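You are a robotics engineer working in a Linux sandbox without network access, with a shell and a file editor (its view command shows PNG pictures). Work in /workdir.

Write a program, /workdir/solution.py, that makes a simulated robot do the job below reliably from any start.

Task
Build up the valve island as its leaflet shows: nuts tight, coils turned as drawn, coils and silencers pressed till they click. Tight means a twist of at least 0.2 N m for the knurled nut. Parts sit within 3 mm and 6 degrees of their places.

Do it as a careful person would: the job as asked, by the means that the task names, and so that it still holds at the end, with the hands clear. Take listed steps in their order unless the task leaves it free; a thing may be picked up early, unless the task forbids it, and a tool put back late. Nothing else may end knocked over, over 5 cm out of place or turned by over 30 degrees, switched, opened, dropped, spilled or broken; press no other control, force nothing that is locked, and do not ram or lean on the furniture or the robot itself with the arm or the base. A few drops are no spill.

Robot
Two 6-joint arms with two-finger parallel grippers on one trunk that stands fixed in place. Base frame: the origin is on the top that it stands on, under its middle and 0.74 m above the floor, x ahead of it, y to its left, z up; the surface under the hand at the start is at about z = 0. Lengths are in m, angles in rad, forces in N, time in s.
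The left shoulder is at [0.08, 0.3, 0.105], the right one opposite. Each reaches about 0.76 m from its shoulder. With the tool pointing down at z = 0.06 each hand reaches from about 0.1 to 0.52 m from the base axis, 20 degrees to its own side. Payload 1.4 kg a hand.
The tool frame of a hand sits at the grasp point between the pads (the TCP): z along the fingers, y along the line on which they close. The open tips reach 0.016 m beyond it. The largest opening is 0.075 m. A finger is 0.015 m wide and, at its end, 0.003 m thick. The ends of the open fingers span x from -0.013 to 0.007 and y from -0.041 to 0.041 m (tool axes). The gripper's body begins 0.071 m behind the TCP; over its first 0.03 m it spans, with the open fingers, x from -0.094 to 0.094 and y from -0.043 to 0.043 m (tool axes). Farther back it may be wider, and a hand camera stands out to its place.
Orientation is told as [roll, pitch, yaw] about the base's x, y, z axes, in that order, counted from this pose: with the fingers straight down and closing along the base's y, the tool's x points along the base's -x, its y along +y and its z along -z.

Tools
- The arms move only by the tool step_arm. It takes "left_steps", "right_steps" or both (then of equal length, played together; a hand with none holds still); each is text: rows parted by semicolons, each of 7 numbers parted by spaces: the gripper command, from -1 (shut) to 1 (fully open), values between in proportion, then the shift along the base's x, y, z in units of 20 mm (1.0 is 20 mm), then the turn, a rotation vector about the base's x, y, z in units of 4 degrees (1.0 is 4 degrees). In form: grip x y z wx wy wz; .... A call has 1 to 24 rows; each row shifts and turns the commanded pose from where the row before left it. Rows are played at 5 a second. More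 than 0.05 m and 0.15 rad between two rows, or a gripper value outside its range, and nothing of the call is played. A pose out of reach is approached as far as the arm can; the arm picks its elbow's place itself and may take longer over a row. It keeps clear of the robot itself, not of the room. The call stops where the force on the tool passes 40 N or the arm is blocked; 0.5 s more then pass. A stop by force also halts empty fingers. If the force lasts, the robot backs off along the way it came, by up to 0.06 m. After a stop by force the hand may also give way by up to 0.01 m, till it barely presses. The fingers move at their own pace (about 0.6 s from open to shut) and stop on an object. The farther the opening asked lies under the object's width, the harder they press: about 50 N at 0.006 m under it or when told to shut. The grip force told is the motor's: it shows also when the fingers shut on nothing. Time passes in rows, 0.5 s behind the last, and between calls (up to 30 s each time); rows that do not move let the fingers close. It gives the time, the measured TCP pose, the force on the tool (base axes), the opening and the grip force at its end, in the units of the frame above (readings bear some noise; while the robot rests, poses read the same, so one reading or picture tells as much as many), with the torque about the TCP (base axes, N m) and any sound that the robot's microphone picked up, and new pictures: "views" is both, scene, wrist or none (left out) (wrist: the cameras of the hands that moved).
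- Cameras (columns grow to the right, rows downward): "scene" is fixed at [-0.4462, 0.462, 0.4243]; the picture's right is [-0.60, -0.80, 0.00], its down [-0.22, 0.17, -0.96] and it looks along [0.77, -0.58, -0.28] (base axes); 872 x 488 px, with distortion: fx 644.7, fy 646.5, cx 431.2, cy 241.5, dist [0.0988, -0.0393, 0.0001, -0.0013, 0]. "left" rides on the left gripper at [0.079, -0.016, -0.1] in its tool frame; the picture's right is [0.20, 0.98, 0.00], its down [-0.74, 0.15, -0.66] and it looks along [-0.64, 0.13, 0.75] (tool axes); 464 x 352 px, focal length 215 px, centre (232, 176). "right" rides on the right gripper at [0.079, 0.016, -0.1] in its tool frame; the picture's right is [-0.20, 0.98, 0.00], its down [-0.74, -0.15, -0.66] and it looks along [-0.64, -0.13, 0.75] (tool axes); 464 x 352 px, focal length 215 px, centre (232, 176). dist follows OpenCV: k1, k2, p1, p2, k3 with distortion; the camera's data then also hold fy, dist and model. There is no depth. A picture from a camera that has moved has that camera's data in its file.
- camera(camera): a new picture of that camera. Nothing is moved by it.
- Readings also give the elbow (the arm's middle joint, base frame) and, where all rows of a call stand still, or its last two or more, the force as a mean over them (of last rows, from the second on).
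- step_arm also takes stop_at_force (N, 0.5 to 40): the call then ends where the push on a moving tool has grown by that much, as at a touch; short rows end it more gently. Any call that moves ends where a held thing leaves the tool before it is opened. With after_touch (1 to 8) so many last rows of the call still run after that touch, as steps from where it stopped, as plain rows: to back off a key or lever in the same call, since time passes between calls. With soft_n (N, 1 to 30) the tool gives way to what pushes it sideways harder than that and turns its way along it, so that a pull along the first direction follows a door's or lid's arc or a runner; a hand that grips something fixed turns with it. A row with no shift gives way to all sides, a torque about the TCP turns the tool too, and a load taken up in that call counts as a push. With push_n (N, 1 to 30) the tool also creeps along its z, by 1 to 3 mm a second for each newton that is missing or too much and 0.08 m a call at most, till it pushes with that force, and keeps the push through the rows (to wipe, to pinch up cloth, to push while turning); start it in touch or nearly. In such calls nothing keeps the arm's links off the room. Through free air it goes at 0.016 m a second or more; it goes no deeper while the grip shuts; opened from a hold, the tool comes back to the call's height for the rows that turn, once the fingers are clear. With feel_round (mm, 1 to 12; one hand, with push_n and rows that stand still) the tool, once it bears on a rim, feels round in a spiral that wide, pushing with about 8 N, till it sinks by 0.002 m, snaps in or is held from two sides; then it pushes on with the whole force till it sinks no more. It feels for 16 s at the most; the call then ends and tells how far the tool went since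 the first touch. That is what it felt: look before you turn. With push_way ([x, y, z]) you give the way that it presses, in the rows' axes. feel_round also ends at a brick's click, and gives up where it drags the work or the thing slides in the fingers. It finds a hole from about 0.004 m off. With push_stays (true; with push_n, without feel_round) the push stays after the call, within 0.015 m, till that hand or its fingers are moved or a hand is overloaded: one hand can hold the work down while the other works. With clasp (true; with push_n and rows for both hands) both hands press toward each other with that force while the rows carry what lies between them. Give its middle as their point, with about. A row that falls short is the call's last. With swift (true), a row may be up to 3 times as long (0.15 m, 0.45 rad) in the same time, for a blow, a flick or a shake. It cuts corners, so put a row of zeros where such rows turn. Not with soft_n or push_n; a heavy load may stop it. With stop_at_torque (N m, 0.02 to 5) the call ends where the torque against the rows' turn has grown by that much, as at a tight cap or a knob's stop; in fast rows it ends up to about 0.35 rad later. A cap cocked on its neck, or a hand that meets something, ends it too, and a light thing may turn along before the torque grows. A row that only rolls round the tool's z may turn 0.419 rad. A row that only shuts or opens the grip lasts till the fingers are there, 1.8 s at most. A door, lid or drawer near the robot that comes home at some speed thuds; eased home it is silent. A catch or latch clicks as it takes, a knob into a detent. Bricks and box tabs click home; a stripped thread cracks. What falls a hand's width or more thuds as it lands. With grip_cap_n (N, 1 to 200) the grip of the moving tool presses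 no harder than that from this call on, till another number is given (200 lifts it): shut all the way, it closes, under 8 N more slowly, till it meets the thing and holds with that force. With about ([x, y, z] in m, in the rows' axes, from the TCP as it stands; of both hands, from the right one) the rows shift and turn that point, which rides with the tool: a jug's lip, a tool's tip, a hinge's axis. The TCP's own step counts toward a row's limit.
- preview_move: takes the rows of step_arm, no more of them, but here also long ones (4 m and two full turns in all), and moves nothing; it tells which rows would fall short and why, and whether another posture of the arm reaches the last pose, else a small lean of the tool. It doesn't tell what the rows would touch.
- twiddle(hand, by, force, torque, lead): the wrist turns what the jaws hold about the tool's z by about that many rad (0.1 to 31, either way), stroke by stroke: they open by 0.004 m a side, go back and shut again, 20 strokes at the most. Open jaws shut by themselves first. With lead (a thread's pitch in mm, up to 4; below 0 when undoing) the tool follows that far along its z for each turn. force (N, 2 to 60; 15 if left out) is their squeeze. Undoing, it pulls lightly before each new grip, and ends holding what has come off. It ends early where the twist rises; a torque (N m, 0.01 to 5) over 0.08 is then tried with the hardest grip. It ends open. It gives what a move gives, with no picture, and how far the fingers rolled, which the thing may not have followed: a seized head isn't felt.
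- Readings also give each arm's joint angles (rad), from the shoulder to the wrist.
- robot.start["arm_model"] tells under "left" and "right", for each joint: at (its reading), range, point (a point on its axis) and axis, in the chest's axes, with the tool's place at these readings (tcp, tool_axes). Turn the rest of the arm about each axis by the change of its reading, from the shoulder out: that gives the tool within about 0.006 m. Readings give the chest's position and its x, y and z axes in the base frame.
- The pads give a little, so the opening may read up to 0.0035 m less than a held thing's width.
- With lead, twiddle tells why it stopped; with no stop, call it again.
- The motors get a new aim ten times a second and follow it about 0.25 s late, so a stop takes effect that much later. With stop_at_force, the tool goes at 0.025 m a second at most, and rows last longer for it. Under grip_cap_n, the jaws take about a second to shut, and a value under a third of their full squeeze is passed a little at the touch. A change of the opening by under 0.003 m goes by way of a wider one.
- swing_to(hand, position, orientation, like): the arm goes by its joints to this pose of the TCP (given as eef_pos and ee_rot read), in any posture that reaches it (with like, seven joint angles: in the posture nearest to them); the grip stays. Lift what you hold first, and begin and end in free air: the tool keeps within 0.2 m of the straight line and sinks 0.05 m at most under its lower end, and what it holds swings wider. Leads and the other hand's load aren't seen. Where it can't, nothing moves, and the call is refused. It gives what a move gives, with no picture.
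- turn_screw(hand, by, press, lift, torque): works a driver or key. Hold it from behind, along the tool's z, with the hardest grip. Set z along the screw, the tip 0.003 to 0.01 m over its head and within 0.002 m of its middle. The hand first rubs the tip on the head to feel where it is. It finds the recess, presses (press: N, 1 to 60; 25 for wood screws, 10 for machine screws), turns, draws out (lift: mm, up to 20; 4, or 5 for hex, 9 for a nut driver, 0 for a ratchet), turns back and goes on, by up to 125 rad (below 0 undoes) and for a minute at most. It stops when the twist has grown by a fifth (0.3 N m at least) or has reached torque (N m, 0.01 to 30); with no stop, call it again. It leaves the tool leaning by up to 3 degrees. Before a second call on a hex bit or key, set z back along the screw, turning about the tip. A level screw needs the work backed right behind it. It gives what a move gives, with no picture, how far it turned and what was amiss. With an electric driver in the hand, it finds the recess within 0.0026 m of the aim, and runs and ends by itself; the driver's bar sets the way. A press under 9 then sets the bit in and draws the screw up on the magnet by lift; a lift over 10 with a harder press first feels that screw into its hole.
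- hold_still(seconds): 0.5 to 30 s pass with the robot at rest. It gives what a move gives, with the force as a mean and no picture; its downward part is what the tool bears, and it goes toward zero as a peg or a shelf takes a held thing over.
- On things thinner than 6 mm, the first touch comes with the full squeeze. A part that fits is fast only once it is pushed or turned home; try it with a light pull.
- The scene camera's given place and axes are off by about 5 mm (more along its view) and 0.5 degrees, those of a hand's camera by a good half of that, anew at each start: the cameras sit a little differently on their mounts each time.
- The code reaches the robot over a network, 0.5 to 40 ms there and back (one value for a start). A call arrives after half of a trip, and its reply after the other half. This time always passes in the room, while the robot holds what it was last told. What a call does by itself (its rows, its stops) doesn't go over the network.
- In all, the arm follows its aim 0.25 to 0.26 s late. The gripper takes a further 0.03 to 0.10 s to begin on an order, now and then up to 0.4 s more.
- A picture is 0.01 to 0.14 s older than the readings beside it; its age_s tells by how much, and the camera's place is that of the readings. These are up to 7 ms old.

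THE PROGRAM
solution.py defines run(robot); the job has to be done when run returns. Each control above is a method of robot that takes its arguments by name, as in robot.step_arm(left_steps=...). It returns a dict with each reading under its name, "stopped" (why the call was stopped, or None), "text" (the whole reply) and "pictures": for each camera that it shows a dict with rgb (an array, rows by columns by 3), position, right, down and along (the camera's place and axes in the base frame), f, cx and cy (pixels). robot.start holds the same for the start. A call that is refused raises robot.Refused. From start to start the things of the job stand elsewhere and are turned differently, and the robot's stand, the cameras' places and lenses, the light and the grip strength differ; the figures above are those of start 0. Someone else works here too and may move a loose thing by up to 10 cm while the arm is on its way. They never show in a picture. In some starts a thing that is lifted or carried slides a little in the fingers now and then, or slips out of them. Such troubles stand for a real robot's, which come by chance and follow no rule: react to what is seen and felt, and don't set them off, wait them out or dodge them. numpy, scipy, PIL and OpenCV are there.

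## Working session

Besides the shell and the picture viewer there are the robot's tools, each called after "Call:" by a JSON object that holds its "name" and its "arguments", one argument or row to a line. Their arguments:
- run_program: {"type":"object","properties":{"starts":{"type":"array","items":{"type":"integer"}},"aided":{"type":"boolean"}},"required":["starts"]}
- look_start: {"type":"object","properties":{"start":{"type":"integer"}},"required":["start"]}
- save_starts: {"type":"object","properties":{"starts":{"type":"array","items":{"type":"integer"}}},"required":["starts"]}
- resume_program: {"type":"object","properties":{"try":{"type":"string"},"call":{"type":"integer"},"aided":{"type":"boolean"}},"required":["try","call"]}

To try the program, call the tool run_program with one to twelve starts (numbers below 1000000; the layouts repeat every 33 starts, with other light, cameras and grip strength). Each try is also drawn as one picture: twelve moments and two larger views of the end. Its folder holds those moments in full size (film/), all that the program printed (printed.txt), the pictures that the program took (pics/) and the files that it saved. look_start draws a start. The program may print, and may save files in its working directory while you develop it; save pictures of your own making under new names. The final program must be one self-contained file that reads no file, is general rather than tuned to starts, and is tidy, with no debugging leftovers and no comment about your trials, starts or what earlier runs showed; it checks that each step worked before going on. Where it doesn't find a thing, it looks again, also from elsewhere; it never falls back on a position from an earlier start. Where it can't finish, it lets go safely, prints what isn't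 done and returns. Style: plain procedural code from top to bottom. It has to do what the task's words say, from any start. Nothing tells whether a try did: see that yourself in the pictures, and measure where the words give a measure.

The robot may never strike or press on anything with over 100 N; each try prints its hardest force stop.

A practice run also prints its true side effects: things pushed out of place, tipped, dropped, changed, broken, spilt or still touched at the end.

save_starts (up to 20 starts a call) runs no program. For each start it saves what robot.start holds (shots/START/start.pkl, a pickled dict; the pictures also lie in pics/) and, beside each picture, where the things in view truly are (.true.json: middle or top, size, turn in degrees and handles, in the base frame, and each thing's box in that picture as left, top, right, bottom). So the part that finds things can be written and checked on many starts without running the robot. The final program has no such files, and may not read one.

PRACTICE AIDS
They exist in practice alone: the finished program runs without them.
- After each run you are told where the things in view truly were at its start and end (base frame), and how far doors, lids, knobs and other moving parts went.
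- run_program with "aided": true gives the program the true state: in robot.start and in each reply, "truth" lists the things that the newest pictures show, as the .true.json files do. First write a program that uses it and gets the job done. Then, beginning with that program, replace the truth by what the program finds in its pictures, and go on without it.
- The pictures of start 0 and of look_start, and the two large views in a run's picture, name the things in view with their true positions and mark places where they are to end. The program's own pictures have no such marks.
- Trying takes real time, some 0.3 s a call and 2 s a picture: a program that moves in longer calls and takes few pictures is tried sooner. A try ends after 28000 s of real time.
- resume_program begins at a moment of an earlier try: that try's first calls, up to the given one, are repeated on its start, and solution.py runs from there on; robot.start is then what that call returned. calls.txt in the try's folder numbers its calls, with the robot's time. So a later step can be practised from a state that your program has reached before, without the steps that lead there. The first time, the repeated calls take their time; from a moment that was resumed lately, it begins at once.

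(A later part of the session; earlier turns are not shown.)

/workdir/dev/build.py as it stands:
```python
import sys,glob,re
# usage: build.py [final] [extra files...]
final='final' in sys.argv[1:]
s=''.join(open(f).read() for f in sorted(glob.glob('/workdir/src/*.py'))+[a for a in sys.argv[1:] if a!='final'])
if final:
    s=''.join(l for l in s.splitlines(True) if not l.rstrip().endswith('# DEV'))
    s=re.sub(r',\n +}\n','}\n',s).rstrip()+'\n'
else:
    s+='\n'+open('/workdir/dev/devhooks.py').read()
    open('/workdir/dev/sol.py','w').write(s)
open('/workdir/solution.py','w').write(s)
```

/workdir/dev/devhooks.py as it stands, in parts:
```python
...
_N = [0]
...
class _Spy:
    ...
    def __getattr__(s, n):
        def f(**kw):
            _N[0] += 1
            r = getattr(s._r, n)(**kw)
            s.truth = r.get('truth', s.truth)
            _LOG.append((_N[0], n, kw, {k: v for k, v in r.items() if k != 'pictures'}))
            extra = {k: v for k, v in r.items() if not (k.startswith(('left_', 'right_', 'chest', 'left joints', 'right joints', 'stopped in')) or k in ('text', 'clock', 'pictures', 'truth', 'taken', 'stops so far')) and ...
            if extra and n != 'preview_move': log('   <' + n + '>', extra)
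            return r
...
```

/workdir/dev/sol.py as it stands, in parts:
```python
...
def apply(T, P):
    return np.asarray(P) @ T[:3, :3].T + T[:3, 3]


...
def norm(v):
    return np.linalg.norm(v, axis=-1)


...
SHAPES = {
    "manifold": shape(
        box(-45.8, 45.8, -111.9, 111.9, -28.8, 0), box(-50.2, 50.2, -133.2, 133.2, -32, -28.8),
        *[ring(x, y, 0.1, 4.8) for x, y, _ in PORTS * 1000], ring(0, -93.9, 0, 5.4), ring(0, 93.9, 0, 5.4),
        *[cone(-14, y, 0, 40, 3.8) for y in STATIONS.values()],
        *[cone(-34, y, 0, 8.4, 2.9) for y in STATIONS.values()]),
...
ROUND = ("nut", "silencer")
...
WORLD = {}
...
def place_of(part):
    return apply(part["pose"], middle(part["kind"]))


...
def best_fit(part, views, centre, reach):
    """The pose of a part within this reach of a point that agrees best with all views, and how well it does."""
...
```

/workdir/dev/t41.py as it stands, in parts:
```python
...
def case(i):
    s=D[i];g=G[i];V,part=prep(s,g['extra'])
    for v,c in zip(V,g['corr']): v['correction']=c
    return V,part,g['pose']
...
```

```bash
cd /workdir && cat src/80_handle.py
```

```text
# ---------------------------------------------------------------- picking up and setting down

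def among_things(part):
    """The part's model, with the things round it as further solids that can hide its edges."""
    model, place = SHAPES[part["kind"]], np.r_[middle(part["kind"]), 1]
    planes = [E @ inv(T) @ part["pose"] for T, other in things([part]) for E in other["planes"]]
    return dict(model, planes=model["planes"] + [E for E in planes if (E @ place).max() < 0.12])


def share_in_view(part, camera):
    """How much of the part's edges the other things leave for a camera to see."""
    eye = apply(inv(part["pose"]), camera[:3, 3])
    return len(outline(among_things(part), eye, 0.002)[0]) / len(outline(SHAPES[part["kind"]], eye, 0.002)[0])


def see_again(view, part):
    """Corrects a loose part's pose from a close view; false if it is seen not to lie about where it should."""
    kind, camera, model = part["kind"], camera_pose(view), among_things(part)
    if share_in_view(part, camera) < 0.5:
        log('  again hidden')  # DEV
        return True
    flat, ray = settled(kind, part["pose"]), place_of(part) - camera[:3, 3]
    expected, rock = (part["pose"], 3.0) if flat is None else (flat, 0.5)
    lever = twists(expected, shift(*place_of(part)))
    covariance = lever @ spread(8, 8, 3, rock, rock, 10) @ lever.T
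    starts = [(shift(*(by * ray)), (4, 3, 2, 2)) for by in (0, -0.03, 0.03)]
    starts += [(shift(x, y), (7, 5, 3, 2, 2)) for x in (-0.006, 0, 0.006) for y in (-0.006, 0, 0.006)]
    found = max((fit(view["image"], view["mask"], model, inv(camera) @ start @ part["pose"], covariance, reaches,
                     inv(camera) @ expected) for start, reaches in starts), key=lambda f: f["count"] / (f["points"] + 10))
    log('  again', kind, mm(delta(part['pose'], camera @ found['pose'])), 'dz', (camera @ found['pose'] - expected)[2, 3] * 1e3, 'score', found['score'], 'seen', found['seen']); show('again', view, found)  # DEV
    if found["score"] < 0.45 or found["count"] < 20:
        return False
    part["pose"] = moved(part["pose"], delta(part["pose"], camera @ found["pose"]) * telling(kind))
    return True


def holds(hand, width, slack=0.004):
    return abs(ARMS[hand]["width"] + 0.001 - width) < slack


def fit_held(view):
    """Finds how the held part sits in the fingers, also if it has slid; tells whether it is seen there."""
    arm = ARMS[view["hand"]]
    part, into = arm["held"], inv(arm["mount"])
    lever = twists(part["gripped"], inv(PINCH))
    roll = 1.5 if part["kind"] == "silencer" else 0.5

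    def fit_from(start, expected, slack):
        covariance = lever @ spread(slack, 0.5, slack, roll, 2 * slack, 0.5) @ lever.T
        return fit(view["image"], view["mask"], SHAPES[part["kind"]], into @ start, covariance, (6, 4, 3, 2, 2),
                   into @ expected)

    found = fit_from(part["in_hand"], part["gripped"], 1.0)
    if found["score"] < 0.8:
        starts = [inv(PINCH) @ frame(ry(a), (x, 0, z)) @ PINCH @ part["gripped"]
                  for a in (-0.25, 0, 0.25) for x in (-0.005, 0, 0.005) for z in (-0.009, -0.004, 0, 0.004)]
        slid = max((fit_from(start, start, 4.0) for start in starts), key=lambda f: f["score"])
        if slid["score"] > max(0.5, found["score"] + 0.12):
            found, part["gripped"] = slid, arm["mount"] @ slid["pose"]
            log('  SLID')  # DEV
    log('  held', mm(delta(inv(arm['mount'] @ found['pose']), inv(part['in_hand']))), found['score'], found['count']); view['fit'] = found  # DEV
    part["in_hand"] = arm["mount"] @ found["pose"]
    return found["score"] > 0.4


def let_go(hand, state):
    """Opens the fingers; what they held is then in this state."""
    part, ARMS[hand]["held"] = ARMS[hand]["held"], None
    part.update(state=state, pose=hand_pose(hand) @ part["in_hand"])
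    grip(hand, part["grasp"]["opening"])


def still_held(hand):
    """Tells whether a part is in the fingers; if it has slipped out, its place is unknown."""
    if ARMS[hand]["held"] and ARMS[hand]["width"] < 0.003:
        log('  SLIPPED', hand_pose(hand)[:3, 3] * 1e3)  # DEV
        let_go(hand, "lost")
    return ARMS[hand]["held"] is not None


def rise(hand, T, near, hover):
    """Lifts the hand from wherever it is over T, first straight up."""
    here = hand_pose(hand)
    low = shift(z=max(0.0, T[2, 3] + near - here[2, 3])) @ here
    high = above(hand, low, max(0.0, T[2, 3] + hover - low[2, 3]))
    for goal, stride in ((low, 0.008), (high, 0.02)):
        if not np.isnan(goal).any() and glide(hand, goal, stride):
            come_to_rest(hand)


def fly_over(hand, T, height):
    goal = above(hand, T, height)
    return leeway(hand, goal) > 0 and park(OTHER[hand]) and travel(hand, posture(hand, goal))


def push(hand, force, count, **options):
    """Presses straight down with this force for so many rows."""
    play(hand, [ARMS[hand]["aim"]] * count, push_n=force, push_way=[0, 0, -1], **options)
    ARMS[hand]["aim"] = ARMS[hand]["read"]


def has_room(hand, part, grasp, T):
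    return leeway(hand, T) > 0 and clearance(dict(grasp_room(hand, part, grasp), floor=-0.002), posture(hand, T)) > -0.004


def close_on(hand, part, grasp):
    """Shuts the fingers on a part; opens them again unless they meet the width that they should."""
    arm, off = ARMS[hand], delta(hand_pose(hand), part["pose"] @ grasp["pose"])
    grip(hand, 0.0, grip_cap_n=200)
    if holds(hand, grasp["width"], grasp["slack"]):
        in_hand = moved(np.eye(4), off * (1, 0, 1, 0, 1, 0)) @ inv(grasp["pose"])
        part.update(state="held", grasp=grasp, in_hand=in_hand, gripped=in_hand)
        arm["held"] = part
    else:
        log('  NOTE width', arm['width'], grasp['width'])  # DEV
        part["state"] = "lost"
        grip(hand, grasp["opening"])


def pick(hand, part, grasp):
    """Picks a part up, looking again on the way down; tells whether the hand has it."""
    arm, (near, hover) = ARMS[hand], heights(part["kind"], part["pose"])
    arm["grip"], T = grasp["opening"], part["pose"] @ grasp["pose"]
    if not fly_over(hand, T, hover):
        return False
    for height in (near, 0.0, 0.0, None):
        if not see_again(look(hand), part):
            part["state"] = "lost"
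            break
        T = part["pose"] @ grasp["pose"]
        off = norm((hand_pose(hand) - T)[:3, 3])
        if off < (0.0045 if height is None else 0.0018):
            close_on(hand, part, grasp)
            break
        if off < 0.01:
            come_to_rest(hand)
        if height is None or not has_room(hand, part, grasp, T):
            break
        if not glide(hand, shift(z=height) @ T, 0.008, stop_at_force=18) and hand_pose(hand)[2, 3] > T[2, 3] + 0.008:
            break
    if arm["held"] and not on_island(part["pose"]) and headroom(part) < 0.003:
        away = WORLD["manifold"][:2, 0] * np.sign(apply(inv(WORLD["manifold"]), place_of(part))[0])
        glide(hand, shift(*0.025 * away, 0.005) @ T, 0.005, stop_at_force=18)
    rise(hand, T, near, hover)
    if still_held(hand) and hand_pose(hand)[2, 3] < T[2, 3] + near / 2:
        log('  NOTE stuck')  # DEV
        let_go(hand, "lost")
        rise(hand, T, near, hover)
    return still_held(hand)


def set_down(hand, pose, lying):
    """Lowers the held part at this pose till it touches, and lets go. It should then lie so; tells whether it does."""
    part = ARMS[hand]["held"]
    near, hover = heights(part["kind"], pose)
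    pose = shift(z=lowest(part["kind"], lying) - lowest(part["kind"], pose)) @ pose
    T = pose @ inv(part["in_hand"])
    arrived = fly_over(hand, T, hover)
    if not still_held(hand) or not arrived:
        return False
    sure = fit_held(look(hand)) and has_room(hand, part, part["grasp"], pose @ inv(part["in_hand"]))
    T = pose @ inv(part["in_hand"]) if sure else T
    if all(glide(hand, shift(z=height) @ T, 0.005, stop_at_force=14) for height in (near, 0.002)):
        push(hand, 4, 6)
    log('  down', sure, mm(delta(T, hand_pose(hand))), ARMS[hand]['force'])  # DEV
    if still_held(hand):
        sure = sure and hand_pose(hand)[2, 3] < T[2, 3] + 0.01 and settled(part["kind"], lying) is not None
        let_go(hand, "loose" if sure else "lost")
        part["pose"] = lying
    rise(hand, T, near, hover)
    return part["state"] == "loose"


# ---------------------------------------------------------------- fitting parts to the island

THREAD_START, LEAD = 0.0074, 0.000195
MOST_LAG = np.array([0.005, 0.005, 0.005, 0.03, 0.03, 0.03])


def shifted_piece(piece, by):
    if piece[0] == "box":
        return "box", piece[1] + by, piece[2] + by
    return (piece[0], *np.add(piece[1:], (*by, by[2], 0, 0) if piece[0] != "ring" else (*by, 0)))


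def island_shape(but=None):
    """The manifold with the parts that are on it."""
    return shape(*SHAPES["manifold"]["pieces"],
                 *[shifted_piece(piece, part["seat"][:3, 3]) for part in WORLD["parts"]
                   if part["state"] == "placed" and part is not but for piece in SHAPES[part["kind"]]["pieces"]])


def fit_island(view, seat, mask, but=None):
    """The manifold's pose in the camera's frame, from its edges and those of the parts on it."""
    model, lever = island_shape(but), twists(np.eye(4), seat)
    expected = inv(camera_pose(view)) @ WORLD["manifold"]
    covariance = lever @ spread(1.5, 1.5, 1.0, 0.4, 0.4, 0.4) @ lever.T
    found = max((fit(view["image"], mask, model, expected @ shift(x, y), covariance, (5, 3, 2, 2), expected)
                 for x, y in ((0, 0), (0.003, 0), (-0.003, 0), (0, 0.003), (0, -0.003))), key=lambda f: f["score"])
    log('  island', mm(delta(expected @ seat, found['pose'] @ seat)), found['score'], found['count']); show('island', view, found, view.get('fit'))  # DEV
    return found["pose"] if found["score"] > 0.5 and found["count"] > 50 else expected


def sight_seat(hand, seat):
    """Where the hand's camera sees the seat, and with it how the part is held; None if the part isn't seen."""
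    arm, part, view = ARMS[hand], ARMS[hand]["held"], look(hand)
    if not fit_held(view):
        return None
    figure = paint(np.zeros(SIZE, np.uint8), SHAPES[part["kind"]]["solids"], inv(arm["mount"]) @ part["in_hand"])
    return camera_pose(view) @ fit_island(view, seat, view["mask"] | grown(figure, 3)) @ seat


def line_up(hand, seat, gaps):
    """Steers the held part by eye down through these gaps over its stud, pin or hole.

    Gives the pose that the hand must be sent to for the seat and the way still to go; None if the part is gone.
    """
    arm, part = ARMS[hand], ARMS[hand]["held"]
    goal, lag = sight_seat(hand, seat), np.zeros(6)
    for gap in gaps if goal is not None else ():
        T = goal @ inv(part["in_hand"])
        over = shift(z=ENTRY[part["kind"]] + gap) @ T
        arrived = glide(hand, moved(over, lag), 0.01, stop_at_force=18)
        seen = sight_seat(hand, seat) if still_held(hand) and arrived else None
        if seen is None:
            break
        lag = (lag + 0.5 * delta(hand_pose(hand), over)).clip(-MOST_LAG, MOST_LAG)
        goal = moved(goal, 0.6 * delta(goal, seen))
        off = delta(seen, hand_pose(hand) @ part["in_hand"]) * telling(part["kind"])
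        log('  error', mm(off), 'lag', mm(lag))  # DEV
        if gap == gaps[-1] or gap < 0.004 and norm(off[:2]) < 0.0008 and norm(off[3:]) < 0.025:
            return moved(goal @ inv(part["in_hand"]), lag), off[2]
    return None


def learn_from_stall(hand, seat):
    """A part that stands on the rim has a known height, which tells how far from the camera it is held."""
    arm, part, seen = ARMS[hand], ARMS[hand]["held"], sight_seat(hand, seat)
    if seen is not None:
        into, ray = inv(seen) @ hand_pose(hand), (part["in_hand"] - arm["mount"])[:3, 3]
        step = ray * (ENTRY[part["kind"]] - 0.0005 - (into @ part["in_hand"])[2, 3]) / (into[2, :3] @ ray)
        log('  STALL', mm(delta(seen, hand_pose(hand) @ part['in_hand'])), step * 1e3)  # DEV
        if norm(step) < 0.006:
            part["in_hand"] = part["gripped"] = shift(*step) @ part["in_hand"]


def lower_in(hand, kind, T, way, feel):
    """Lowers the lined-up part onto its seat and presses it home; tells whether it got there."""
    rests_at = THREAD_START if kind == "nut" else 0.0
    WORLD["heard"], home = "", hand_pose(hand)[2, 3] - way + rests_at
    on_rim = max(0.0025, (ENTRY[kind] - rests_at) / 2)

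    def short():
        return hand_pose(hand)[2, 3] - home

    glide(hand, shift(z=rests_at) @ T, 0.002, stop_at_force=12)
    log('  lowered', short() * 1e3, WORLD['heard'])  # DEV
    if feel and short() > on_rim and still_held(hand):
        push(hand, 12, 4, feel_round=3)
        log('  FELT', mm(delta(T, hand_pose(hand))), WORLD['heard'])  # DEV
        glide(hand, shift(z=-max(0.0, short())) @ hand_pose(hand), 0.002, stop_at_force=12)
    if short() > on_rim or not still_held(hand):
        return False
    push(hand, {"valve": 8, "nut": 4}.get(kind, 18), 6)
    log('  pushed', short() * 1e3, WORLD['heard'], ARMS[hand]['force'])  # DEV
    return short() < 0.0025 if kind in ("valve", "nut") else "snap" in WORLD["heard"]


def put_on(hand, pose, seat):
    """Carries the held part to its seat and sets it in at this pose; tells whether that worked."""
    part, turned = ARMS[hand]["held"], inv(WORLD["manifold"]) @ pose
    (near, hover), T = heights(part["kind"], pose), pose @ inv(part["in_hand"])
    arrived = fly_over(hand, T, hover)
    if not still_held(hand) or not arrived:
        return False
    for attempt in range(4):
        lined_up = line_up(hand, turned, (0.008, 0.003, 0.0024, 0.002, 0.0016))
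        if not lined_up:
            break
        if lower_in(hand, part["kind"], *lined_up, feel=attempt == 2):
            let_go(hand, "placed")
            part.update(seat=seat, pose=WORLD["manifold"] @ seat)
        if not still_held(hand):
            break
        learn_from_stall(hand, turned)
        rise(hand, T, near - 0.002, near + 0.002)
        if not still_held(hand):
            break
    rise(hand, T, near, hover)
    still_held(hand)
    return part["state"] == "placed"


def off_seat(view, part, height=0.0):
    """How far a placed part is seen to be from its seat, or None if it is not seen there."""
    kind, camera, model = part["kind"], camera_pose(view), among_things(part)
    own = paint(np.zeros(SIZE, np.uint8), model["solids"], inv(camera) @ part["pose"] @ shift(z=height))
    X = fit_island(view, part["seat"], view["mask"] | grown(own, 5), part) @ part["seat"]
    view["seat height"] = (camera @ X)[2, 3]
    covariance = spread(0.3, 0.3, 1, 1, 1, 0.01 if kind in ROUND else 4)
    found = max((fit(view["image"], view["mask"], model, X @ shift(z=z), covariance, (4, 3, 2, 2))
                 for z in (0, 0.003, 0.006, 0.009, 0.012)),
                key=lambda f: f["score"] - 15 * abs(delta(X, f["pose"])[2] - height))
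    log('  OFF SEAT', kind, mm(delta(X, found['pose'])), found['score'], found['count']); show('seat', view, found)  # DEV
    return delta(X, found["pose"]) if found["score"] > 0.45 else None


def sits(off):
    return off is not None and norm(off[:2]) < 0.002 and -0.003 < off[2] < 0.0025 and norm(off[3:]) < np.radians(5)


# ---------------------------------------------------------------- tightening a nut

STROKE_OPENING = 0.036


def best_stroke(part):
    """The hand, the grasp and the span of turns (high to low) with which a nut on its stud is best turned."""
    options = []
    for hand, lean in itertools.product(SIDE, (0, -0.15, 0.15, -0.3, -0.45)):
        grasp = frame(ry(lean), (0, 0, 0.012 + 0.006 * abs(lean))) @ PINCH
        space, (x, y, _) = grasp_room(hand, part, {"opening": STROKE_OPENING}), part["pose"][:3, 3] - BASES[hand]

        def free(a):
            T = part["pose"] @ frame(rz(a)) @ grasp
            return (leeway(hand, np.array([T, shift(z=0.01) @ T])).min() > 0.06
                    and clearance(space, posture(hand, shift(z=0.003) @ T)) > 0.005)

        turns = np.arctan2(y, x) - yaw_of(part["pose"]) + np.linspace(1.65, -1.65, 34)
        for span in (list(run) for ok, run in itertools.groupby(turns, free) if ok):
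            if len(span) > 4:
                entry = max(span, key=lambda a: elbow_room(space, part["pose"] @ frame(rz(a), (0, 0, 0.015)) @ grasp,
                                                           0.008, 0.035) - 0.001 * abs(a - np.mean(span)))
                options.append((len(span) * (1 - 1.5 * abs(lean)), hand, grasp, span[0], span[-1], entry))
    return max(options, key=lambda option: option[0])[1:] if options else None


def tighten(part):
    """Runs a nut down its stud stroke by stroke and twists it tight; tells whether it is down and tight."""
    stroke = best_stroke(part)
    if stroke is None:
        return False
    hand, grasp, first, last, entry = stroke
    arm, axis = ARMS[hand], part["pose"]
    log('  strokes', hand, first, last, entry, np.degrees(tilt_of(grasp)))  # DEV

    def angle():
        return entry + yaw_of(inv(axis @ frame(rz(entry))) @ hand_pose(hand) @ inv(grasp))

    def turn(to, step, lead=0.0, **options):
        start = angle()
        turns = np.linspace(start, to, int(abs(to - start) / step) + 2)[1:]
        return play(hand, [as_read(hand, axis @ frame(rz(a), (0, 0, max(0.0, height + (a - start) * lead))) @ grasp)
                           for a in turns], **options)

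    arm["grip"], T = 0.045, axis @ frame(rz(entry)) @ grasp
    if not fly_over(hand, T, 0.05):
        return False
    glide(hand, shift(z=0.025) @ T)
    come_to_rest(hand)
    view = look(hand)
    off, tight = off_seat(view, part, THREAD_START), False
    axis = shift(z=view["seat height"] - axis[2, 3]) @ axis
    T = axis @ frame(rz(entry)) @ grasp
    if off is not None:
        arm["grip"], height = STROKE_OPENING, np.clip(off[2], 0.0, THREAD_START)
        glide(hand, shift(z=height) @ T, 0.005, stop_at_force=25)
        for _ in range(int(55 / (first - last)) + 2):
            if not turn(first, 0.14, stop_at_torque=0.6):
                break
            grip(hand, 0.0, grip_cap_n=30)
            if not holds(hand, 0.026):
                break
            snug = not turn(last, 0.14, LEAD, stop_at_torque=0.2) or arm["torque"][2] > 0.16
            height = max(0.0, height - (first - angle()) * LEAD)
            log('  stroke', snug, height * 1e3, angle(), arm['torque'], arm['force'])  # DEV
            if snug:
                grip(hand, STROKE_OPENING)
                turn(min(first, entry + 0.2), 0.14)
                grip(hand, 0.0, grip_cap_n=45)
                turn(angle() - 0.4, 0.05)
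                tight = arm["torque"][2] > 0.32
                log('  TWIST', arm['torque'], arm['force'], arm['width'])  # DEV
            grip(hand, STROKE_OPENING)
            if tight:
                break
        grip(hand, STROKE_OPENING, grip_cap_n=200)
        turn(entry, 0.14)
    glide(hand, shift(z=0.025) @ T, 0.008)
    part["off"] = off_seat(look(hand), part)
    rise(hand, T, 0.025, 0.05)
    return tight and sits(part["off"])
```

```bash
cd /workdir && python3 - <<'E'
p='dev/devhooks.py'
s=open(p).read()
s=s.replace("""            _N[0] += 1
""","""            _N[0] += 1
            if _N[0] > 1500 or _time.process_time() > 1500: raise RuntimeError('dev cap')
""")
open(p,'w').write(s)
E
cat src/20_shapes.py; cat src/75_odd.py; cat dev/t42.py; cat dev/t41.py | head -40
```

```text
# ---------------------------------------------------------------- shapes

def box(x0, x1, y0, y1, z0, z1):
    return "box", np.array([x0, y0, z0]) / 1000, np.array([x1, y1, z1]) / 1000


def cone(x, y, z0, z1, r0, r1=None):
    return ("cone",) + tuple(v / 1000 for v in (x, y, z0, z1, r0, r1 or r0))


def hexagon(z0, z1, r):
    """Its turn isn't known, so it hides other edges but has none of its own."""
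    return ("hexagon",) + cone(0, 0, z0, z1, r)[1:]


def ring(x, y, z, r):
    return "ring", x / 1000, y / 1000, z / 1000, r / 1000


def line(a, b):
    return "line", np.array(a) / 1000, np.array(b) / 1000


def corners(piece):
    if piece[0] == "box":
        return np.array(list(itertools.product(*zip(piece[1], piece[2]))))
    x, y, z0, z1, r0, r1 = piece[1:]
    a = np.linspace(0, 2 * np.pi, 16, endpoint=False)
    return np.vstack([np.c_[x + r * np.cos(a), y + r * np.sin(a), z + 0 * a] for z, r in ((z0, r0), (z1, r1))])


def shape(*pieces):
    """A model made of pieces, with the corners and face planes of the solid ones."""
    solid = [corners(piece) for piece in pieces if piece[0] in ("box", "cone", "hexagon")]
    planes = [np.unique(ConvexHull(P).equations.round(7), axis=0) for P in solid]
    return {"pieces": pieces, "solids": solid, "planes": planes}


STATIONS = {"blue": 50, "yellow": 0, "red": -50}
PORTS = np.array([(x, y, 0) for y in STATIONS.values() for x in (4, 19, 34)]) / 1000
MANIFOLD_TOP = 0.032
SHAPES = {
    "manifold": shape(
        box(-45.8, 45.8, -111.9, 111.9, -28.8, 0), box(-50.2, 50.2, -133.2, 133.2, -32, -28.8),
        *[ring(x, y, 0.1, 4.8) for x, y, _ in PORTS * 1000], ring(0, -93.9, 0, 5.4), ring(0, 93.9, 0, 5.4),
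        *[cone(-14, y, 0, 40, 3.8) for y in STATIONS.values()],
        *[cone(-34, y, 0, 8.4, 2.9) for y in STATIONS.values()]),
    "valve": shape(box(-44, 44, -14, 14, 0, 27.7), cone(28, 0, 27.7, 51, 4.9), ring(-14, 0, 27.7, 4.15),
                   ring(-34, 0, 27.7, 3.0), ring(-14, 0, 0, 4.15), ring(-34, 0, 0, 3.0)),
    "nut": shape(cone(0, 0, 0, 4.6, 7.4), cone(0, 0, 4.6, 16, 13.05, 12.6), ring(0, 0, 16, 4.05), ring(0, 0, 0, 4.05)),
    "coil": shape(box(-14.9, 14.9, -13.9, 13.9, 0, 25.8), box(14.9, 30.8, -9.8, 9.8, 0.5, 19.7),
                  ring(0, 0, 25.8, 5.05), ring(0, 0, 0, 5.05), ring(23.8, 0, 20.2, 2.2)),
    "silencer": shape(cone(0, 0, 0, 12, 4.9), hexagon(12, 17, 9.4), cone(0, 0, 17.3, 42.1, 8.6, 6.4),
                      cone(0, 0, 42.1, 43.9, 6.4, 5.15)),
    "stand": shape(box(-19, 19, -41, 41, 0, 18), ring(0, -20, 18, 5.4), ring(0, 20, 18, 5.4)),
    "leaflet": shape(box(0, 1, -210, 210, 0, 299)),
}
ROUND = ("nut", "silencer")
LEAFLET_LEAN = frame(ry(np.radians(28)))


def middle(kind):
    P = np.vstack(SHAPES[kind]["solids"])
    return (P.min(0) + P.max(0)) / 2


def telling(kind):
    """Which of a step's six numbers make a difference to a part."""
    return np.array([1, 1, 1, 1, 1, kind not in ROUND])


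def lowest(kind, pose):
    return apply(pose, np.vstack(SHAPES[kind]["solids"]))[:, 2].min()


def rest(kind, R):
    """The pose of a part that lies on the table at the origin, turned by R."""
    x, y, _ = R @ middle(kind)
    return frame(R, (-x, -y, -lowest(kind, frame(R))))


QUARTER = np.pi / 2
RESTS = {kind: [rest(kind, R) for R in [np.eye(3)] + fallen] for kind, fallen in {
    "valve": [rx(QUARTER), rx(-QUARTER), ry(QUARTER), ry(-QUARTER)],
    "nut": [rx(np.pi), ry(QUARTER)],
    "coil": [rx(np.pi), rx(QUARTER), rx(-QUARTER), ry(-QUARTER)],
    "silencer": [ry(QUARTER + 0.085)],
    "stand": []}.items()}

# Corners of the two fingers of the left hand as (x, distance from the pad, z); the right hand is its mirror.
FINGERS = {
    -1: {"tip": (-5.3, -0.2, -14.6), "nail": (-5.7, 2.5, -15.1), "knee": (-6.0, 7.5, 12.9),
         "knuckle": (-6.1, 24.9, 54.7), "root": (-6.1, 25.0, 62.6), "heel": (10.7, -0.1, -10.8),
         "back": (47.8, 1.8, 34.2), "inner": (-5.5, 4.3, 62.1), "far": (43.9, 24.6, 62.9)},
    1: {"tip": (-4.9, 0.4, -15.1), "nail": (-6.5, 2.4, -14.0), "knee": (-6.6, 7.2, 13.1),
        "knuckle": (-6.5, 22.6, 49.3), "root": (-5.0, 24.4, 59.8), "heel": (6.9, 0.0, -13.4),
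        "back": (48.1, 2.1, 33.9), "inner": (-5.5, 4.3, 62.1), "far": (43.9, 24.6, 62.9)},
}


def finger(hand, side, width):
    """The corners of one finger in the hand's frame, in mm."""
    return {name: np.array([x, SIDE[hand] * side * (width * 500 + y), z])
            for name, (x, y, z) in FINGERS[side].items()}


def gripper_shape(hand, width):
    """The edges of the open gripper that its own camera sees."""
    lines = []
    for side in FINGERS:
        at = finger(hand, side, width)
        names = ["back", "heel", "tip", "nail", "knee", "knuckle", "root"] + ["far"] * (side < 0)
        lines += [line(at[a], at[b]) for a, b in zip(names, names[1:])]
    s, half = SIDE[hand], width * 500
    lines.append(line((-5.4, s * (half - 30.5), 64.0), (-5.4, s * (half - 20), 64.0)))
    lines.append(line((2.1, s * (8 - half), 70.7), (2.1, s * (half - 42), 70.7)))
    return shape(*lines)


# ---------------------------------------------------------------- getting a part out of an awkward place

def skin(kind):
    """Points on a part's surface, and the normals there."""
    points, normals = [], []
    for P, E in zip(SHAPES[kind]["solids"], SHAPES[kind]["planes"]):
        size = np.ptp(P, axis=0)
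        rays = WORLD["chance"].normal(size=(int(20000 * norm(size)), 3)) * size
        nearness = rays @ E[:, :3].T / -(E @ np.r_[P.mean(0), 1])
        points.append(P.mean(0) + rays / nearness.max(1, keepdims=True))
        normals.append(E[nearness.argmax(1), :3])
    return np.vstack(points), np.vstack(normals)


def odd_grasp(part, points, normals, genes):
    """The grasp at a point with a yaw, lean, roll and gape; None unless both pads meet the part about squarely."""
    (yaw, lean, roll), gape = genes[3:6], genes[6].clip(0.005, 0.02)
    pose = inv(part["pose"]) @ frame(rz(yaw) @ ry(lean) @ rx(roll), genes[:3]) @ PINCH
    (x, y, z), facing = apply(inv(pose), points).T, normals @ pose[:3, 1]
    inside = np.min([x + 0.005, z + 0.015, 0.015 + 0.64 * z - 0.77 * x], axis=0)
    low, high = y.min(where=inside > 0, initial=1), y.max(where=inside > 0, initial=-1)
    facing *= (inside > 0.002) & (z < 0.005)
    square = min((-facing * (y < low + 0.002)).max(), (facing * (y > high - 0.002)).max())
    opening = 0.003 * np.ceil((high - low + gape) / 0.003)
    if square < 0.7 or opening > OPEN:
        return None
    lever = norm(apply(PINCH @ inv(pose), middle(part["kind"]))[::2])
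    return {"pose": pose @ shift(y=(low + high) / 2), "width": high - low, "slack": 0.4 * (high - low),
            "opening": opening, "cost": 15 * (1 - square) + 40 * lever + lean ** 2 + roll ** 2 + 0.008 / gape}


def odd_grasps(hand, part):
    """Breeds grasps of any sort that are firm and for which the hand has room. Gives them with their costs."""
    chance, (points, normals), rated = WORLD["chance"], skin(part["kind"]), []
    space = dict(grasp_room(hand, part, {"opening": OPEN}), floor=-0.002)
    brood = np.c_[apply(part["pose"], chance.choice(points, 6000)),
                  chance.uniform((-np.pi, -1.05, -0.6, 0.005), (np.pi, 0.8, 0.6, 0.016), (6000, 4))]
    for stray in (2.0, 1.5, 1.0, 0.7, 0.0):
        for genes in brood:
            grasp = odd_grasp(part, points, normals, genes)
            T = part["pose"] @ grasp["pose"] if grasp else None
            if grasp and leeway(hand, T) > 0.03 and not over_foot_plate(hand, T, grasp["opening"]):
                gap = clearance(dict(space, tool=hand_balls(hand, grasp["opening"])), posture(hand, T))
                cost = grasp["cost"] + failures(hand, T, WORLD["failed"]) + 2.5 * np.exp(-gap / 0.002)
                rated.append((cost, hand, grasp, genes))
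        rated.sort(key=lambda option: option[0])
        parents = [genes for *_, genes in rated[:60] for _ in range(20)]
        brood = chance.normal(np.reshape(parents, (-1, 7)), stray * np.array([1, 1, 1, 70, 70, 70, 1]) / 1000)
    return [option[:3] for option in rated if option[0] < 12]


def open_places(hand, part, grasp):
    """Poses on free table at which a part so gripped can be set down, tilted as it is; the roomiest first."""
    space, lying, rated = grasp_room(hand, part, grasp), rest(part["kind"], part["pose"][:3, :3]), []
    for stopover in stopovers(part)[:300]:
        pose = frame(rz(yaw_of(stopover)), stopover[:3, 3] * (1, 1, 0)) @ lying
        T = pose @ grasp["pose"]
        spare = min(0.2 * leeway(hand, np.array([T, shift(z=0.04) @ T])).min(), pose[0, 3] - 0.16)
        if spare > 0.01:
            rated.append((min(spare, clearance(dict(space, floor=-1), posture(hand, T))), pose))
    return [pose for spare, pose in sorted(rated, key=lambda place: -place[0]) if spare > 0.01]


def odd_move(part):
    """A move that takes a part to free table by any grasp for which there is room, however it then comes to lie."""
    start, refused = part["pose"], []
    options = sorted(odd_grasps("left", part) + odd_grasps("right", part), key=lambda option: option[0])
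    log('  odd options', len(options))  # DEV
    for cost, hand, grasp in options:
        T = start @ grasp["pose"]
        if len(refused) < 150 and not failures(hand, T, refused):
            if elbow_room(grasp_room(hand, part, grasp), T, *heights(part["kind"], start), -0.002) > -0.002:
                for goal in open_places(hand, part, grasp):
                    return {"part": part, "hand": hand, "grasp": grasp, "start": start, "goal": goal, "rest": goal,
                            "last": False, "cost": cost}
            refused.append((hand, T))
    return None


from t41 import *
ids=list(G)[int(sys.argv[1])::2] if sys.argv[1] in '01' and len(sys.argv)==2 else list(map(int,sys.argv[2:]))
for i in ids:
    V,part,true=case(i);kind=part['kind'];c=place_of(part);tp=apply(true,middle(kind));t0=time.time()
    F=hunt(part,V,c);f=F[0]
    ok=[g for g in F if apart(kind,g['pose'],true)<.008];no=[g for g in F if apart(kind,g['pose'],true)>.015]
    far=[g for g in no if norm(apply(g['pose'],middle(kind))-tp)>.02]
    d=lambda g:'%.2f (%.2f %d)'%(g['merit'],g['score'],g['count'])
    print(i,kind,'OK ' if ok and ok[0] is f else 'BAD','true',ok and d(ok[0]),'other',d(no[0]),'far',d(far[0]),'t%.0f'%(time.time()-t0),flush=True)
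    cv2.imwrite('/tmp/h%02d.png'%i,tile(V,part,f['pose'],apply(f['pose'],middle(kind)),str(i)))
from t26 import *
D=pickle.load(open('drops019.pkl','rb'));G=pickle.load(open('drops019_true.pkl','rb'))
def case(i):
    s=D[i];g=G[i];V,part=prep(s,g['extra'])
    for v,c in zip(V,g['corr']): v['correction']=c
    return V,part,g['pose']
if __name__=='__main__':
  for i in G:
    V,part,true=case(i);kind=part['kind'];c=place_of(part);tp=apply(true,middle(kind))
    P=np.mgrid[-.14:.14:.004,-.14:.14:.004,.008:.11:.004].reshape(3,-1).T+c*(1,1,0)
    P=P[:len(P)//1000*1000].reshape(-1,1000,3)
    out=[]
    C=[(inv(camera_pose(v)),clues(v,part['colour'])) for v in V]
    for sg in (3,5,7):
        E=[]
        for into,cl in C:
            Q=apply(into,P);uv=pixels(Q)
            e=sample(cv2.GaussianBlur(cl[...,0],(0,0),sg),uv);d=sample(cl[...,1].copy(),uv)
            E.append((e*(Q[...,2]<d+.003)*in_picture(uv)).ravel())
        sc=np.mean(E,0);F=P.reshape(-1,3);rank=None
        for k in range(30):
            b=sc.argmax();
            if norm(F[b]-tp)<.016: rank=(k,round(norm(F[b]-tp)*1e3),round(float(sc[b]),2));break
            sc[norm(F-F[b])<.016]=-9
        out.append(rank)
    print(i,kind,len(V),(apply(inv(WORLD['manifold']),tp)*1e3).round(),round(np.degrees(tilt_of(true))),'dist from last',round(norm((tp-c)[:2])*1e3),out,flush=True)
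```

```bash
cd /workdir && cat src/50_motion.py
```

```text
# ---------------------------------------------------------------- room to move

def beads(a, b, radius, spacing):
    """Balls in a row from a to b (mm), as rows of x, y, z and radius in m."""
    n = int(norm(np.subtract(b, a)) / spacing) + 2
    return np.c_[np.linspace(a, b, n), np.full(n, radius)] / 1000


def placed(T, balls):
    return np.c_[apply(T, balls[:, :3]), balls[:, 3]]


POLE = np.vstack([beads((0, 0, 0), (0, 0, 25), 52, 25), beads((0, 0, 60), (-5, 0, 85), 40, 25),
                  beads((-10, 0, 110), (-200, 0, 600), 21, 25)])
UPPER_ARM = np.vstack([beads((0, 0, 0), (0, 0, 45), 44, 25), beads((0, 0, 70), (0, 0, 190), 34, 25),
                       beads((0, 0, 215), (0, 0, 264), 46, 25)])
FOREARM = beads((45, 0, 55), (245, 0, 60), 35, 25)
WRIST = beads((45, 0, -30), (50, 0, -74), 38, 50)
FOOT_PLATES = shape(*[box(24, 96, y - 100, y + 100, 0, 3) for y in (-300, 300)])
FITTINGS = shape(box(-60, -46, -64, 64, -22, -6))
LEAFLET_STAND = shape(box(-9, 120, -220, 220, 0, 320))
LOOSE_TOP = 0.055
CELL = 0.01
GRID = np.stack(np.meshgrid(np.arange(-0.4, 1.0, CELL), np.arange(-1.1, 1.1, CELL), 0.0, indexing="ij"), -1)[:, :, 0]


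def on_map(table, P):
    """What a map of the table holds under these points."""
    cells = np.rint((P[..., :2] - GRID[0, 0, :2]) / CELL).astype(int).clip(0, np.array(table.shape) - 1)
    return table[cells[..., 0], cells[..., 1]]


@functools.lru_cache(maxsize=256)
def hand_balls(hand, width):
    """Balls that cover the hand, its camera and its fingers."""
    half, s = max(43, width * 500 + 25) - 4, SIDE[hand]
    rail = [(-3, -half, 66), (92, -half, 66), (92, half, 66), (-3, half, 66)]
    rows = [beads(a, b, 4, 16) for a, b in zip(rail, rail[1:] + rail[:1])]
    rows += [beads((44, 0, 115), (44, 0, 190), 35, 40), beads((-86, -17 * s, 108), (-84, -17 * s, 110), 19, 9),
             beads((-65, -14 * s, 118), (0, 0, 145), 11, 25)]
    for side in (-1, 1):
        y = side * (width * 500 + np.array([1, 2, 6.5, 23, 16]))
        rows += [beads(a, b, 1, 6) for a, b in (
            ((-6, y[1], -15), (8, y[1], -15)), ((-6, y[1], -15), (-6, y[2], 13)), ((-6, y[2], 13), (-6, y[3], 52)),
            ((8, y[1], -15), (31, y[2], 13)), ((31, y[2], 13), (48, y[4], 34)), ((48, y[4], 34), (72, y[3], 62)),
            ((9, y[0], -13), (72, y[0], 62)))]
    return np.vstack(rows)


def part_balls(kind):
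    """Balls along the edges of a part."""
    rows = []
    for P in SHAPES[kind]["solids"]:
        if len(P) == 8:
            rows += [beads(P[i] * 1000, P[i | bit] * 1000, 0, 8) for i in range(8) for bit in (1, 2, 4) if not i & bit]
        else:
            rows.append(np.c_[P[::2], np.zeros(len(P) // 2)])
    return np.vstack(rows)


def arm_balls(hand, frames):
    """Balls that cover the arm's foot and its two long links."""
    foot = beads((60, 300 * SIDE[hand], 0), (60, 300 * SIDE[hand], 60), 38, 30)
    return foot, np.vstack([placed(frames[1], UPPER_ARM), placed(frames[2], FOREARM)])


def whole_arm(hand, q=None):
    frames = links(ARMS[hand]["base"], joints(hand) if q is None else q)
    return np.vstack([*arm_balls(hand, frames), placed(frames[3], WRIST), placed(frames[6], hand_balls(hand, OPEN))])


def things(but=()):
    """What stands on the table, as pairs of pose and model."""
    out = [(part["pose"], SHAPES[part["kind"]]) for part in WORLD["parts"]
           if part["state"] in ("loose", "placed") and not any(part is other for other in but)]
    out += [(np.eye(4), FOOT_PLATES), (WORLD["manifold"], SHAPES["manifold"]), (WORLD["manifold"], FITTINGS),
            (WORLD["leaflet"], LEAFLET_STAND)]
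    return [(T, model) for T, model in out if T is not None]


def boxes_round(but):
    """The boxes round the solids of all things but these, as box_gaps() takes them."""
    boxes = [(inv(T), P.min(0), P.max(0)) for T, model in things(but) for P in model["solids"]]
    into, low, high = (np.array(column) for column in zip(*boxes))
    return into[:, :3, :3].transpose(0, 2, 1), (into[:, :3, 3] - (low + high) / 2)[:, None], (high - low)[:, None] / 2


def box_gaps(boxes, P):
    """How far each point is from the nearest box; below zero inside one."""
    turn, offset, half = boxes
    beyond = np.abs(P @ turn + offset) - half
    return (norm(beyond.clip(0)) + beyond.max(2).clip(None, 0)).min(0)


def room(hand, width=None, but=(), floor=LOOSE_TOP, other=None):
    """Gathers what clearance() needs: the moving balls and all that they must keep off."""
    arm, held = ARMS[hand], ARMS[hand]["held"]
    tool = hand_balls(hand, max(arm["width"], arm["grip"]) if width is None else width)
    if held:
        tool = np.vstack([tool, placed(held["in_hand"], part_balls(held["kind"]))])
    return {"hand": hand, "tool": tool, "opening": width, "floor": floor, "boxes": boxes_round(but),
            "fixed": np.vstack([POLE + (0, 0, 0, 0.004), whole_arm(OTHER[hand], other) + (0, 0, 0, 0.022)])}


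def ball_gap(A, B):
    return (cdist(A[:, :3], B[:, :3]) - A[:, 3:] - B[:, 3]).min()


def clearance(space, q):
    """The least distance of the arm at these joint angles from anything else."""
    frames = links(ARMS[space["hand"]]["base"], q)
    tool = np.vstack([placed(frames[6], space["tool"]), placed(frames[3], WRIST)])
    foot, arm = arm_balls(space["hand"], frames)
    balls = np.vstack([tool, arm[5:]])
    gaps = box_gaps(space["boxes"], balls[:, :3]) - balls[:, 3]
    wrist_ahead = apply(inv(frames[0]), frames[4][:3, 3])[0] - 0.06
    return min(gaps.min(), ball_gap(balls, space["fixed"]), ball_gap(tool, np.vstack([foot, arm[:-4]])), wrist_ahead,
               (tool[:, 2] - tool[:, 3]).min() - space["floor"], (on_map(WORLD["open"], balls) - balls[:, 3]).min())


def between(a, b, step):
    """Joint angles on the way from a to b, with the wrist's joints allowed longer steps."""
    return np.linspace(a, b, int(norm((b - a) * (1, 1, 1, 0.7, 0.6, 0.5)) / step) + 2)[1:]


def route(space, start, goal, margin):
    """Joint angles through which the arm gets from start to goal with room to spare, or None."""
    ends = [(q, clearance(space, q)) for q in (start, goal)]

    def free(q):
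        return clearance(space, q) > min([margin] + [gap - 0.002 + 0.03 * norm(q - end) for end, gap in ends])

    def open_way(a, b):
        way = between(a, b, 0.035)
        return all(free(q) for q in way[2::5]) and all(free(q) for q in way)

    if open_way(start, goal):
        return [goal]
    chance = np.random.default_rng(0)
    trees = [[(start, [])], [(goal, [goal])]]
    for attempt in range(300):
        share = (0.5, 0.0, 1.0)[attempt % 3] if attempt < 12 else chance.uniform()
        q = start + share * (goal - start)
        lift = 0.08 * (attempt // 3 + 1) if attempt < 12 else chance.uniform(0, 0.4)
        q = q + lift * np.array([0, -0.6, -0.4, 0.6, 0, 0]) + chance.normal(0, 0.3 * (attempt >= 12), 6)
        q = q.clip(JOINT_LOW + 0.12, JOINT_HIGH - 0.12)
        if not free(q) or tilt_of(forward(BASES["left"], q)) > 1.0:
            continue
        ways = [next((way for node, way in sorted(tree, key=lambda n: norm(n[0] - q))[:3] if open_way(node, q)), None)
                for tree in trees]
        if None not in ways:
            return ways[0] + [q] + ways[1][::-1]
        for tree, way in zip(trees, ways):
            if way is not None:
                tree.append((q, way + [q]))
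    return None


# ---------------------------------------------------------------- moving

def rows(hand, path, opening):
    """The steps along a path, rounded as the robot takes them, and the pose that they lead to."""
    at, steps = path[0], []
    for T in path[1:]:
        step = np.round((T - at)[:3, 3] / 0.02, 2)
        turn = np.round(Rotation.from_matrix(T[:3, :3] @ at[:3, :3].T).as_rotvec(degrees=True) / 4, 2)
        at = frame(Rotation.from_rotvec(4 * turn, degrees=True).as_matrix() @ at[:3, :3], at[:3, 3] + 0.02 * step)
        steps.append(" ".join("%.2f" % v for v in (2 * opening / OPEN - 1, *step, *turn)))
    return {hand + "_steps": "; ".join(steps)}, at


def play(hand, aims, **options):
    """Sends the hand through these poses (as the motors read them); tells whether it ran to their end."""
    arm, path = ARMS[hand], [ARMS[hand]["aim"]]
    for aim in aims:
        last, d = path[-1], delta(path[-1], aim)
        n = int(max(norm(d[:3]) / 0.045, norm(d[3:]) / 0.145)) + 1
        path += [moved(last, d * k / n) for k in range(1, n)] + [aim]
    for first in range(1, len(path), 24):
        steps, end = rows(hand, [arm["aim"]] + path[first:first + 24], arm["grip"])
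        reply = note(WORLD["robot"].step_arm(**steps, **options))
        arm["aim"] = end
        WORLD["heard"] += str(reply.get("heard") or "")
        WORLD["popped"] |= "pop" in str(reply.get("heard"))
        log('play', hand, len(path[first:first + 24]), options, 'lag', mm(delta(arm['aim'], arm['read'])), 'F', arm['force'], 'T', arm['torque'], 'w', arm['width'], reply[hand + '_grasp_force'])  # DEV
        lag = norm(delta(arm["aim"], arm["read"]) * (1, 1, 1, 0.1, 0.1, 0.1))
        if reply["stopped"] or "out of reach" in reply["text"] or lag > 0.03:
            arm["aim"] = arm["read"]
            if reply["stopped"] or lag > 0.008:
                return False
    return True


def as_read(hand, T):
    """The pose that the motors read when the hand truly is at T."""
    q = inverse(ARMS[hand]["base"], T)
    if np.isnan(q).any():
        return T @ inv(hand_pose(hand)) @ ARMS[hand]["read"]
    return forward(BASES[hand], q - ARMS[hand]["offsets"])


def leeway(hand, T):
    """How far the joints stay from their limits at one or many poses; below zero out of reach."""
    q = inverse(ARMS[hand]["base"], T)
    both = np.stack([q, q - ARMS[hand]["offsets"]])
    return np.nan_to_num(np.minimum(both - JOINT_LOW, JOINT_HIGH - both).min(axis=(0, -1)), nan=-1.0)


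def posture(hand, T):
    return inverse(ARMS[hand]["base"], T)


def glide(hand, T, stride=0.02, **options):
    """Moves the hand straight to T."""
    start, goal = ARMS[hand]["aim"], as_read(hand, T)
    d = delta(start, goal)
    n = int(max(norm(d[:3]) / stride, norm(d[3:]) / 0.12)) + 1
    return play(hand, [moved(start, d * (k + 1) / n) for k in range(n)], **options)


def come_to_rest(hand):
    """In free air the hand rests about where it is told to; this corrects the record of that after a push."""
    arm = ARMS[hand]
    arm["aim"] = moved(arm["aim"], 0.6 * delta(arm["aim"], arm["read"]))


def over_foot_plate(hand, T, opening):
    """The robot keeps its hands 6 cm above the plates on which its arms stand."""
    P = placed(as_read(hand, T), hand_balls(hand, opening))[:, :3]
    return np.all(np.abs(np.abs(P) - (0.06, 0.3, 0)) < (0.036, 0.1, 0.06), axis=1).any()


def berth(hand, poses, opening):
    """The robot keeps well off its own body. Asks it how much room it has to spare at these poses."""
    arm = ARMS[hand]
    if over_foot_plate(hand, poses[-1], opening):
        return -1.0
    park(OTHER[hand])
    if abs(arm["grip"] - opening) > 0.001 and not arm["held"]:
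        grip(hand, opening)
    way = np.linspace(joints(hand), posture(hand, poses[0]), 4)[1:-1] - arm["offsets"]
    beside = [shift(x, y) @ poses[-1] for by in (0.004, 0.009) for x, y in ((by, 0), (0, by), (-by, 0), (0, -by))]
    path = [arm["aim"]] + [forward(BASES[hand], q) for q in way] + [as_read(hand, T) for T in [*poses, *beside]]
    text = WORLD["robot"].preview_move(**rows(hand, path, opening)[0])["text"]
    short = re.search(r"fall short: row ([\d, ]*\d).*robot's body", text)
    spare = [1.0] * len(way) + [-1.0] * len(poses) + [0.0042] * 4 + [0.0065] * 4
    return min(spare[int(row) - 1] for row in short.group(1).split(",")) if short else 1.0


def travel(hand, goal, margin=0.02):
    """Takes the arm to these joint angles round all that is in the way; tells whether it got there."""
    arm = ARMS[hand]
    for _ in range(2):
        space, start = room(hand), joints(hand)
        stops = route(space, start, goal, margin) or route(space, start, goal, margin / 3)
        if stops is None:
            log('NO ROUTE', hand, start, goal)  # DEV
            return False
        way = np.vstack([between(a, b, 0.06) for a, b in zip([start] + stops, stops)])
        if play(hand, [forward(BASES[hand], q - arm["offsets"]) for q in way]):
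            come_to_rest(hand)
            return True
        if arm["held"] and arm["width"] < 0.003:
            break
        margin += 0.02
    return False


def park(hand):
    return np.abs(joints(hand) - ARMS[hand]["parked"]).max() < 0.12 or travel(hand, ARMS[hand]["parked"])


def choose_parking(hand):
    """From now on the arm waits swung outward, as far as there is room for that."""
    space = room(hand)
    postures = [DRAWN_BACK + (SIDE[hand] * turn, 0, 0, 0, 0, 0) for turn in (0.2, 0.4, 0.6, 0.8)]
    for q in itertools.takewhile(lambda q: clearance(space, q) > 0.04, postures):
        ARMS[hand]["parked"] = q


def grip(hand, width, **options):
    ARMS[hand]["grip"] = min(max(width, 0.0), OPEN)
    return play(hand, [ARMS[hand]["aim"]], **options)
```

```bash
cd /workdir/dev && cat ed.py && cat > t42.py <<'E'
from t41 import *
ids=list(G)[int(sys.argv[1])::2] if sys.argv[1] in '01' and len(sys.argv)==2 else list(map(int,sys.argv[2:]))
def apart(kind,A,B):
    P=np.vstack(SHAPES[kind]['solids'])
    if kind in ROUND: P=P*(0,0,1)
    return norm(apply(A,P)-apply(B,P)).max()
for i in ids:
    V,part,true=case(i);kind=part['kind'];c=place_of(part);t0=time.time()
    WORLD.setdefault('chance',np.random.default_rng(0))
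    pose,merit=best_fit(part,V,c*(1,1,0)+(0,0,.04),0.15)
    print(i,kind,'OK ' if apart(kind,pose,true)<.008 else 'BAD','%.1f mm  merit %.2f  t%.0f'%(apart(kind,pose,true)*1e3,merit,time.time()-t0),flush=True)
E
cd /workdir; python3 dev/build.py; cd dev; export OMP_NUM_THREADS=1; (timeout 560 python3 t42.py 0 > /tmp/a0.txt 2>&1 &  timeout 560 python3 t42.py 1 > /tmp/a1.txt 2>&1; wait); sort -n /tmp/a0.txt /tmp/a1.txt
```

```text
import sys
def sub(f,a,b,n=1):
    p='/workdir/src/'+f;s=open(p).read()
    assert s.count(a)>=1,(f,a)
    assert n!=1 or s.count(a)==1,(f,a,s.count(a))
    open(p,'w').write(s.replace(a,b))
def func(f,name,new):
    import re
    p='/workdir/src/'+f;s=open(p).read()
    m=re.search(r'^def %s\(.*?(?=\n\n\n|\Z)'%name,s,re.S|re.M);assert m,name
    t=s[:m.start()]+new.strip('\n')+s[m.end():] if new.strip() else s[:m.start()]+s[m.end()+3:]
    open(p,'w').write(t if t.endswith('\n') else t+'\n')
0 nut OK  0.3 mm  merit 0.57  t12
1 nut OK  0.2 mm  merit 0.62  t11
2 nut OK  0.0 mm  merit 0.72  t11
6 silencer OK  0.9 mm  merit 0.67  t12
8 nut OK  0.1 mm  merit 0.73  t12
9 nut BAD 94.7 mm  merit 0.78  t13
10 coil BAD 269.7 mm  merit 0.59  t49
12 coil OK  0.0 mm  merit 0.75  t51
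15 nut OK  0.3 mm  merit 0.66  t11
16 nut BAD 143.8 mm  merit 0.61  t11
17 nut BAD 105.8 mm  merit 0.65  t11
22 nut BAD 151.3 mm  merit 0.43  t9
24 coil BAD 66.5 mm  merit 0.63  t42
25 coil OK  0.0 mm  merit 0.80  t51
26 silencer OK  0.3 mm  merit 0.69  t12
27 silencer OK  0.1 mm  merit 0.65  t13
28 nut OK  0.1 mm  merit 0.73  t12
32 coil BAD 159.6 mm  merit 0.85  t47
33 nut BAD 21.0 mm  merit 0.59  t14
34 nut OK  0.3 mm  merit 0.61  t14
35 nut OK  0.0 mm  merit 0.75  t14
37 coil OK  0.1 mm  merit 0.73  t56
39 silencer OK  0.9 mm  merit 0.63  t13
```

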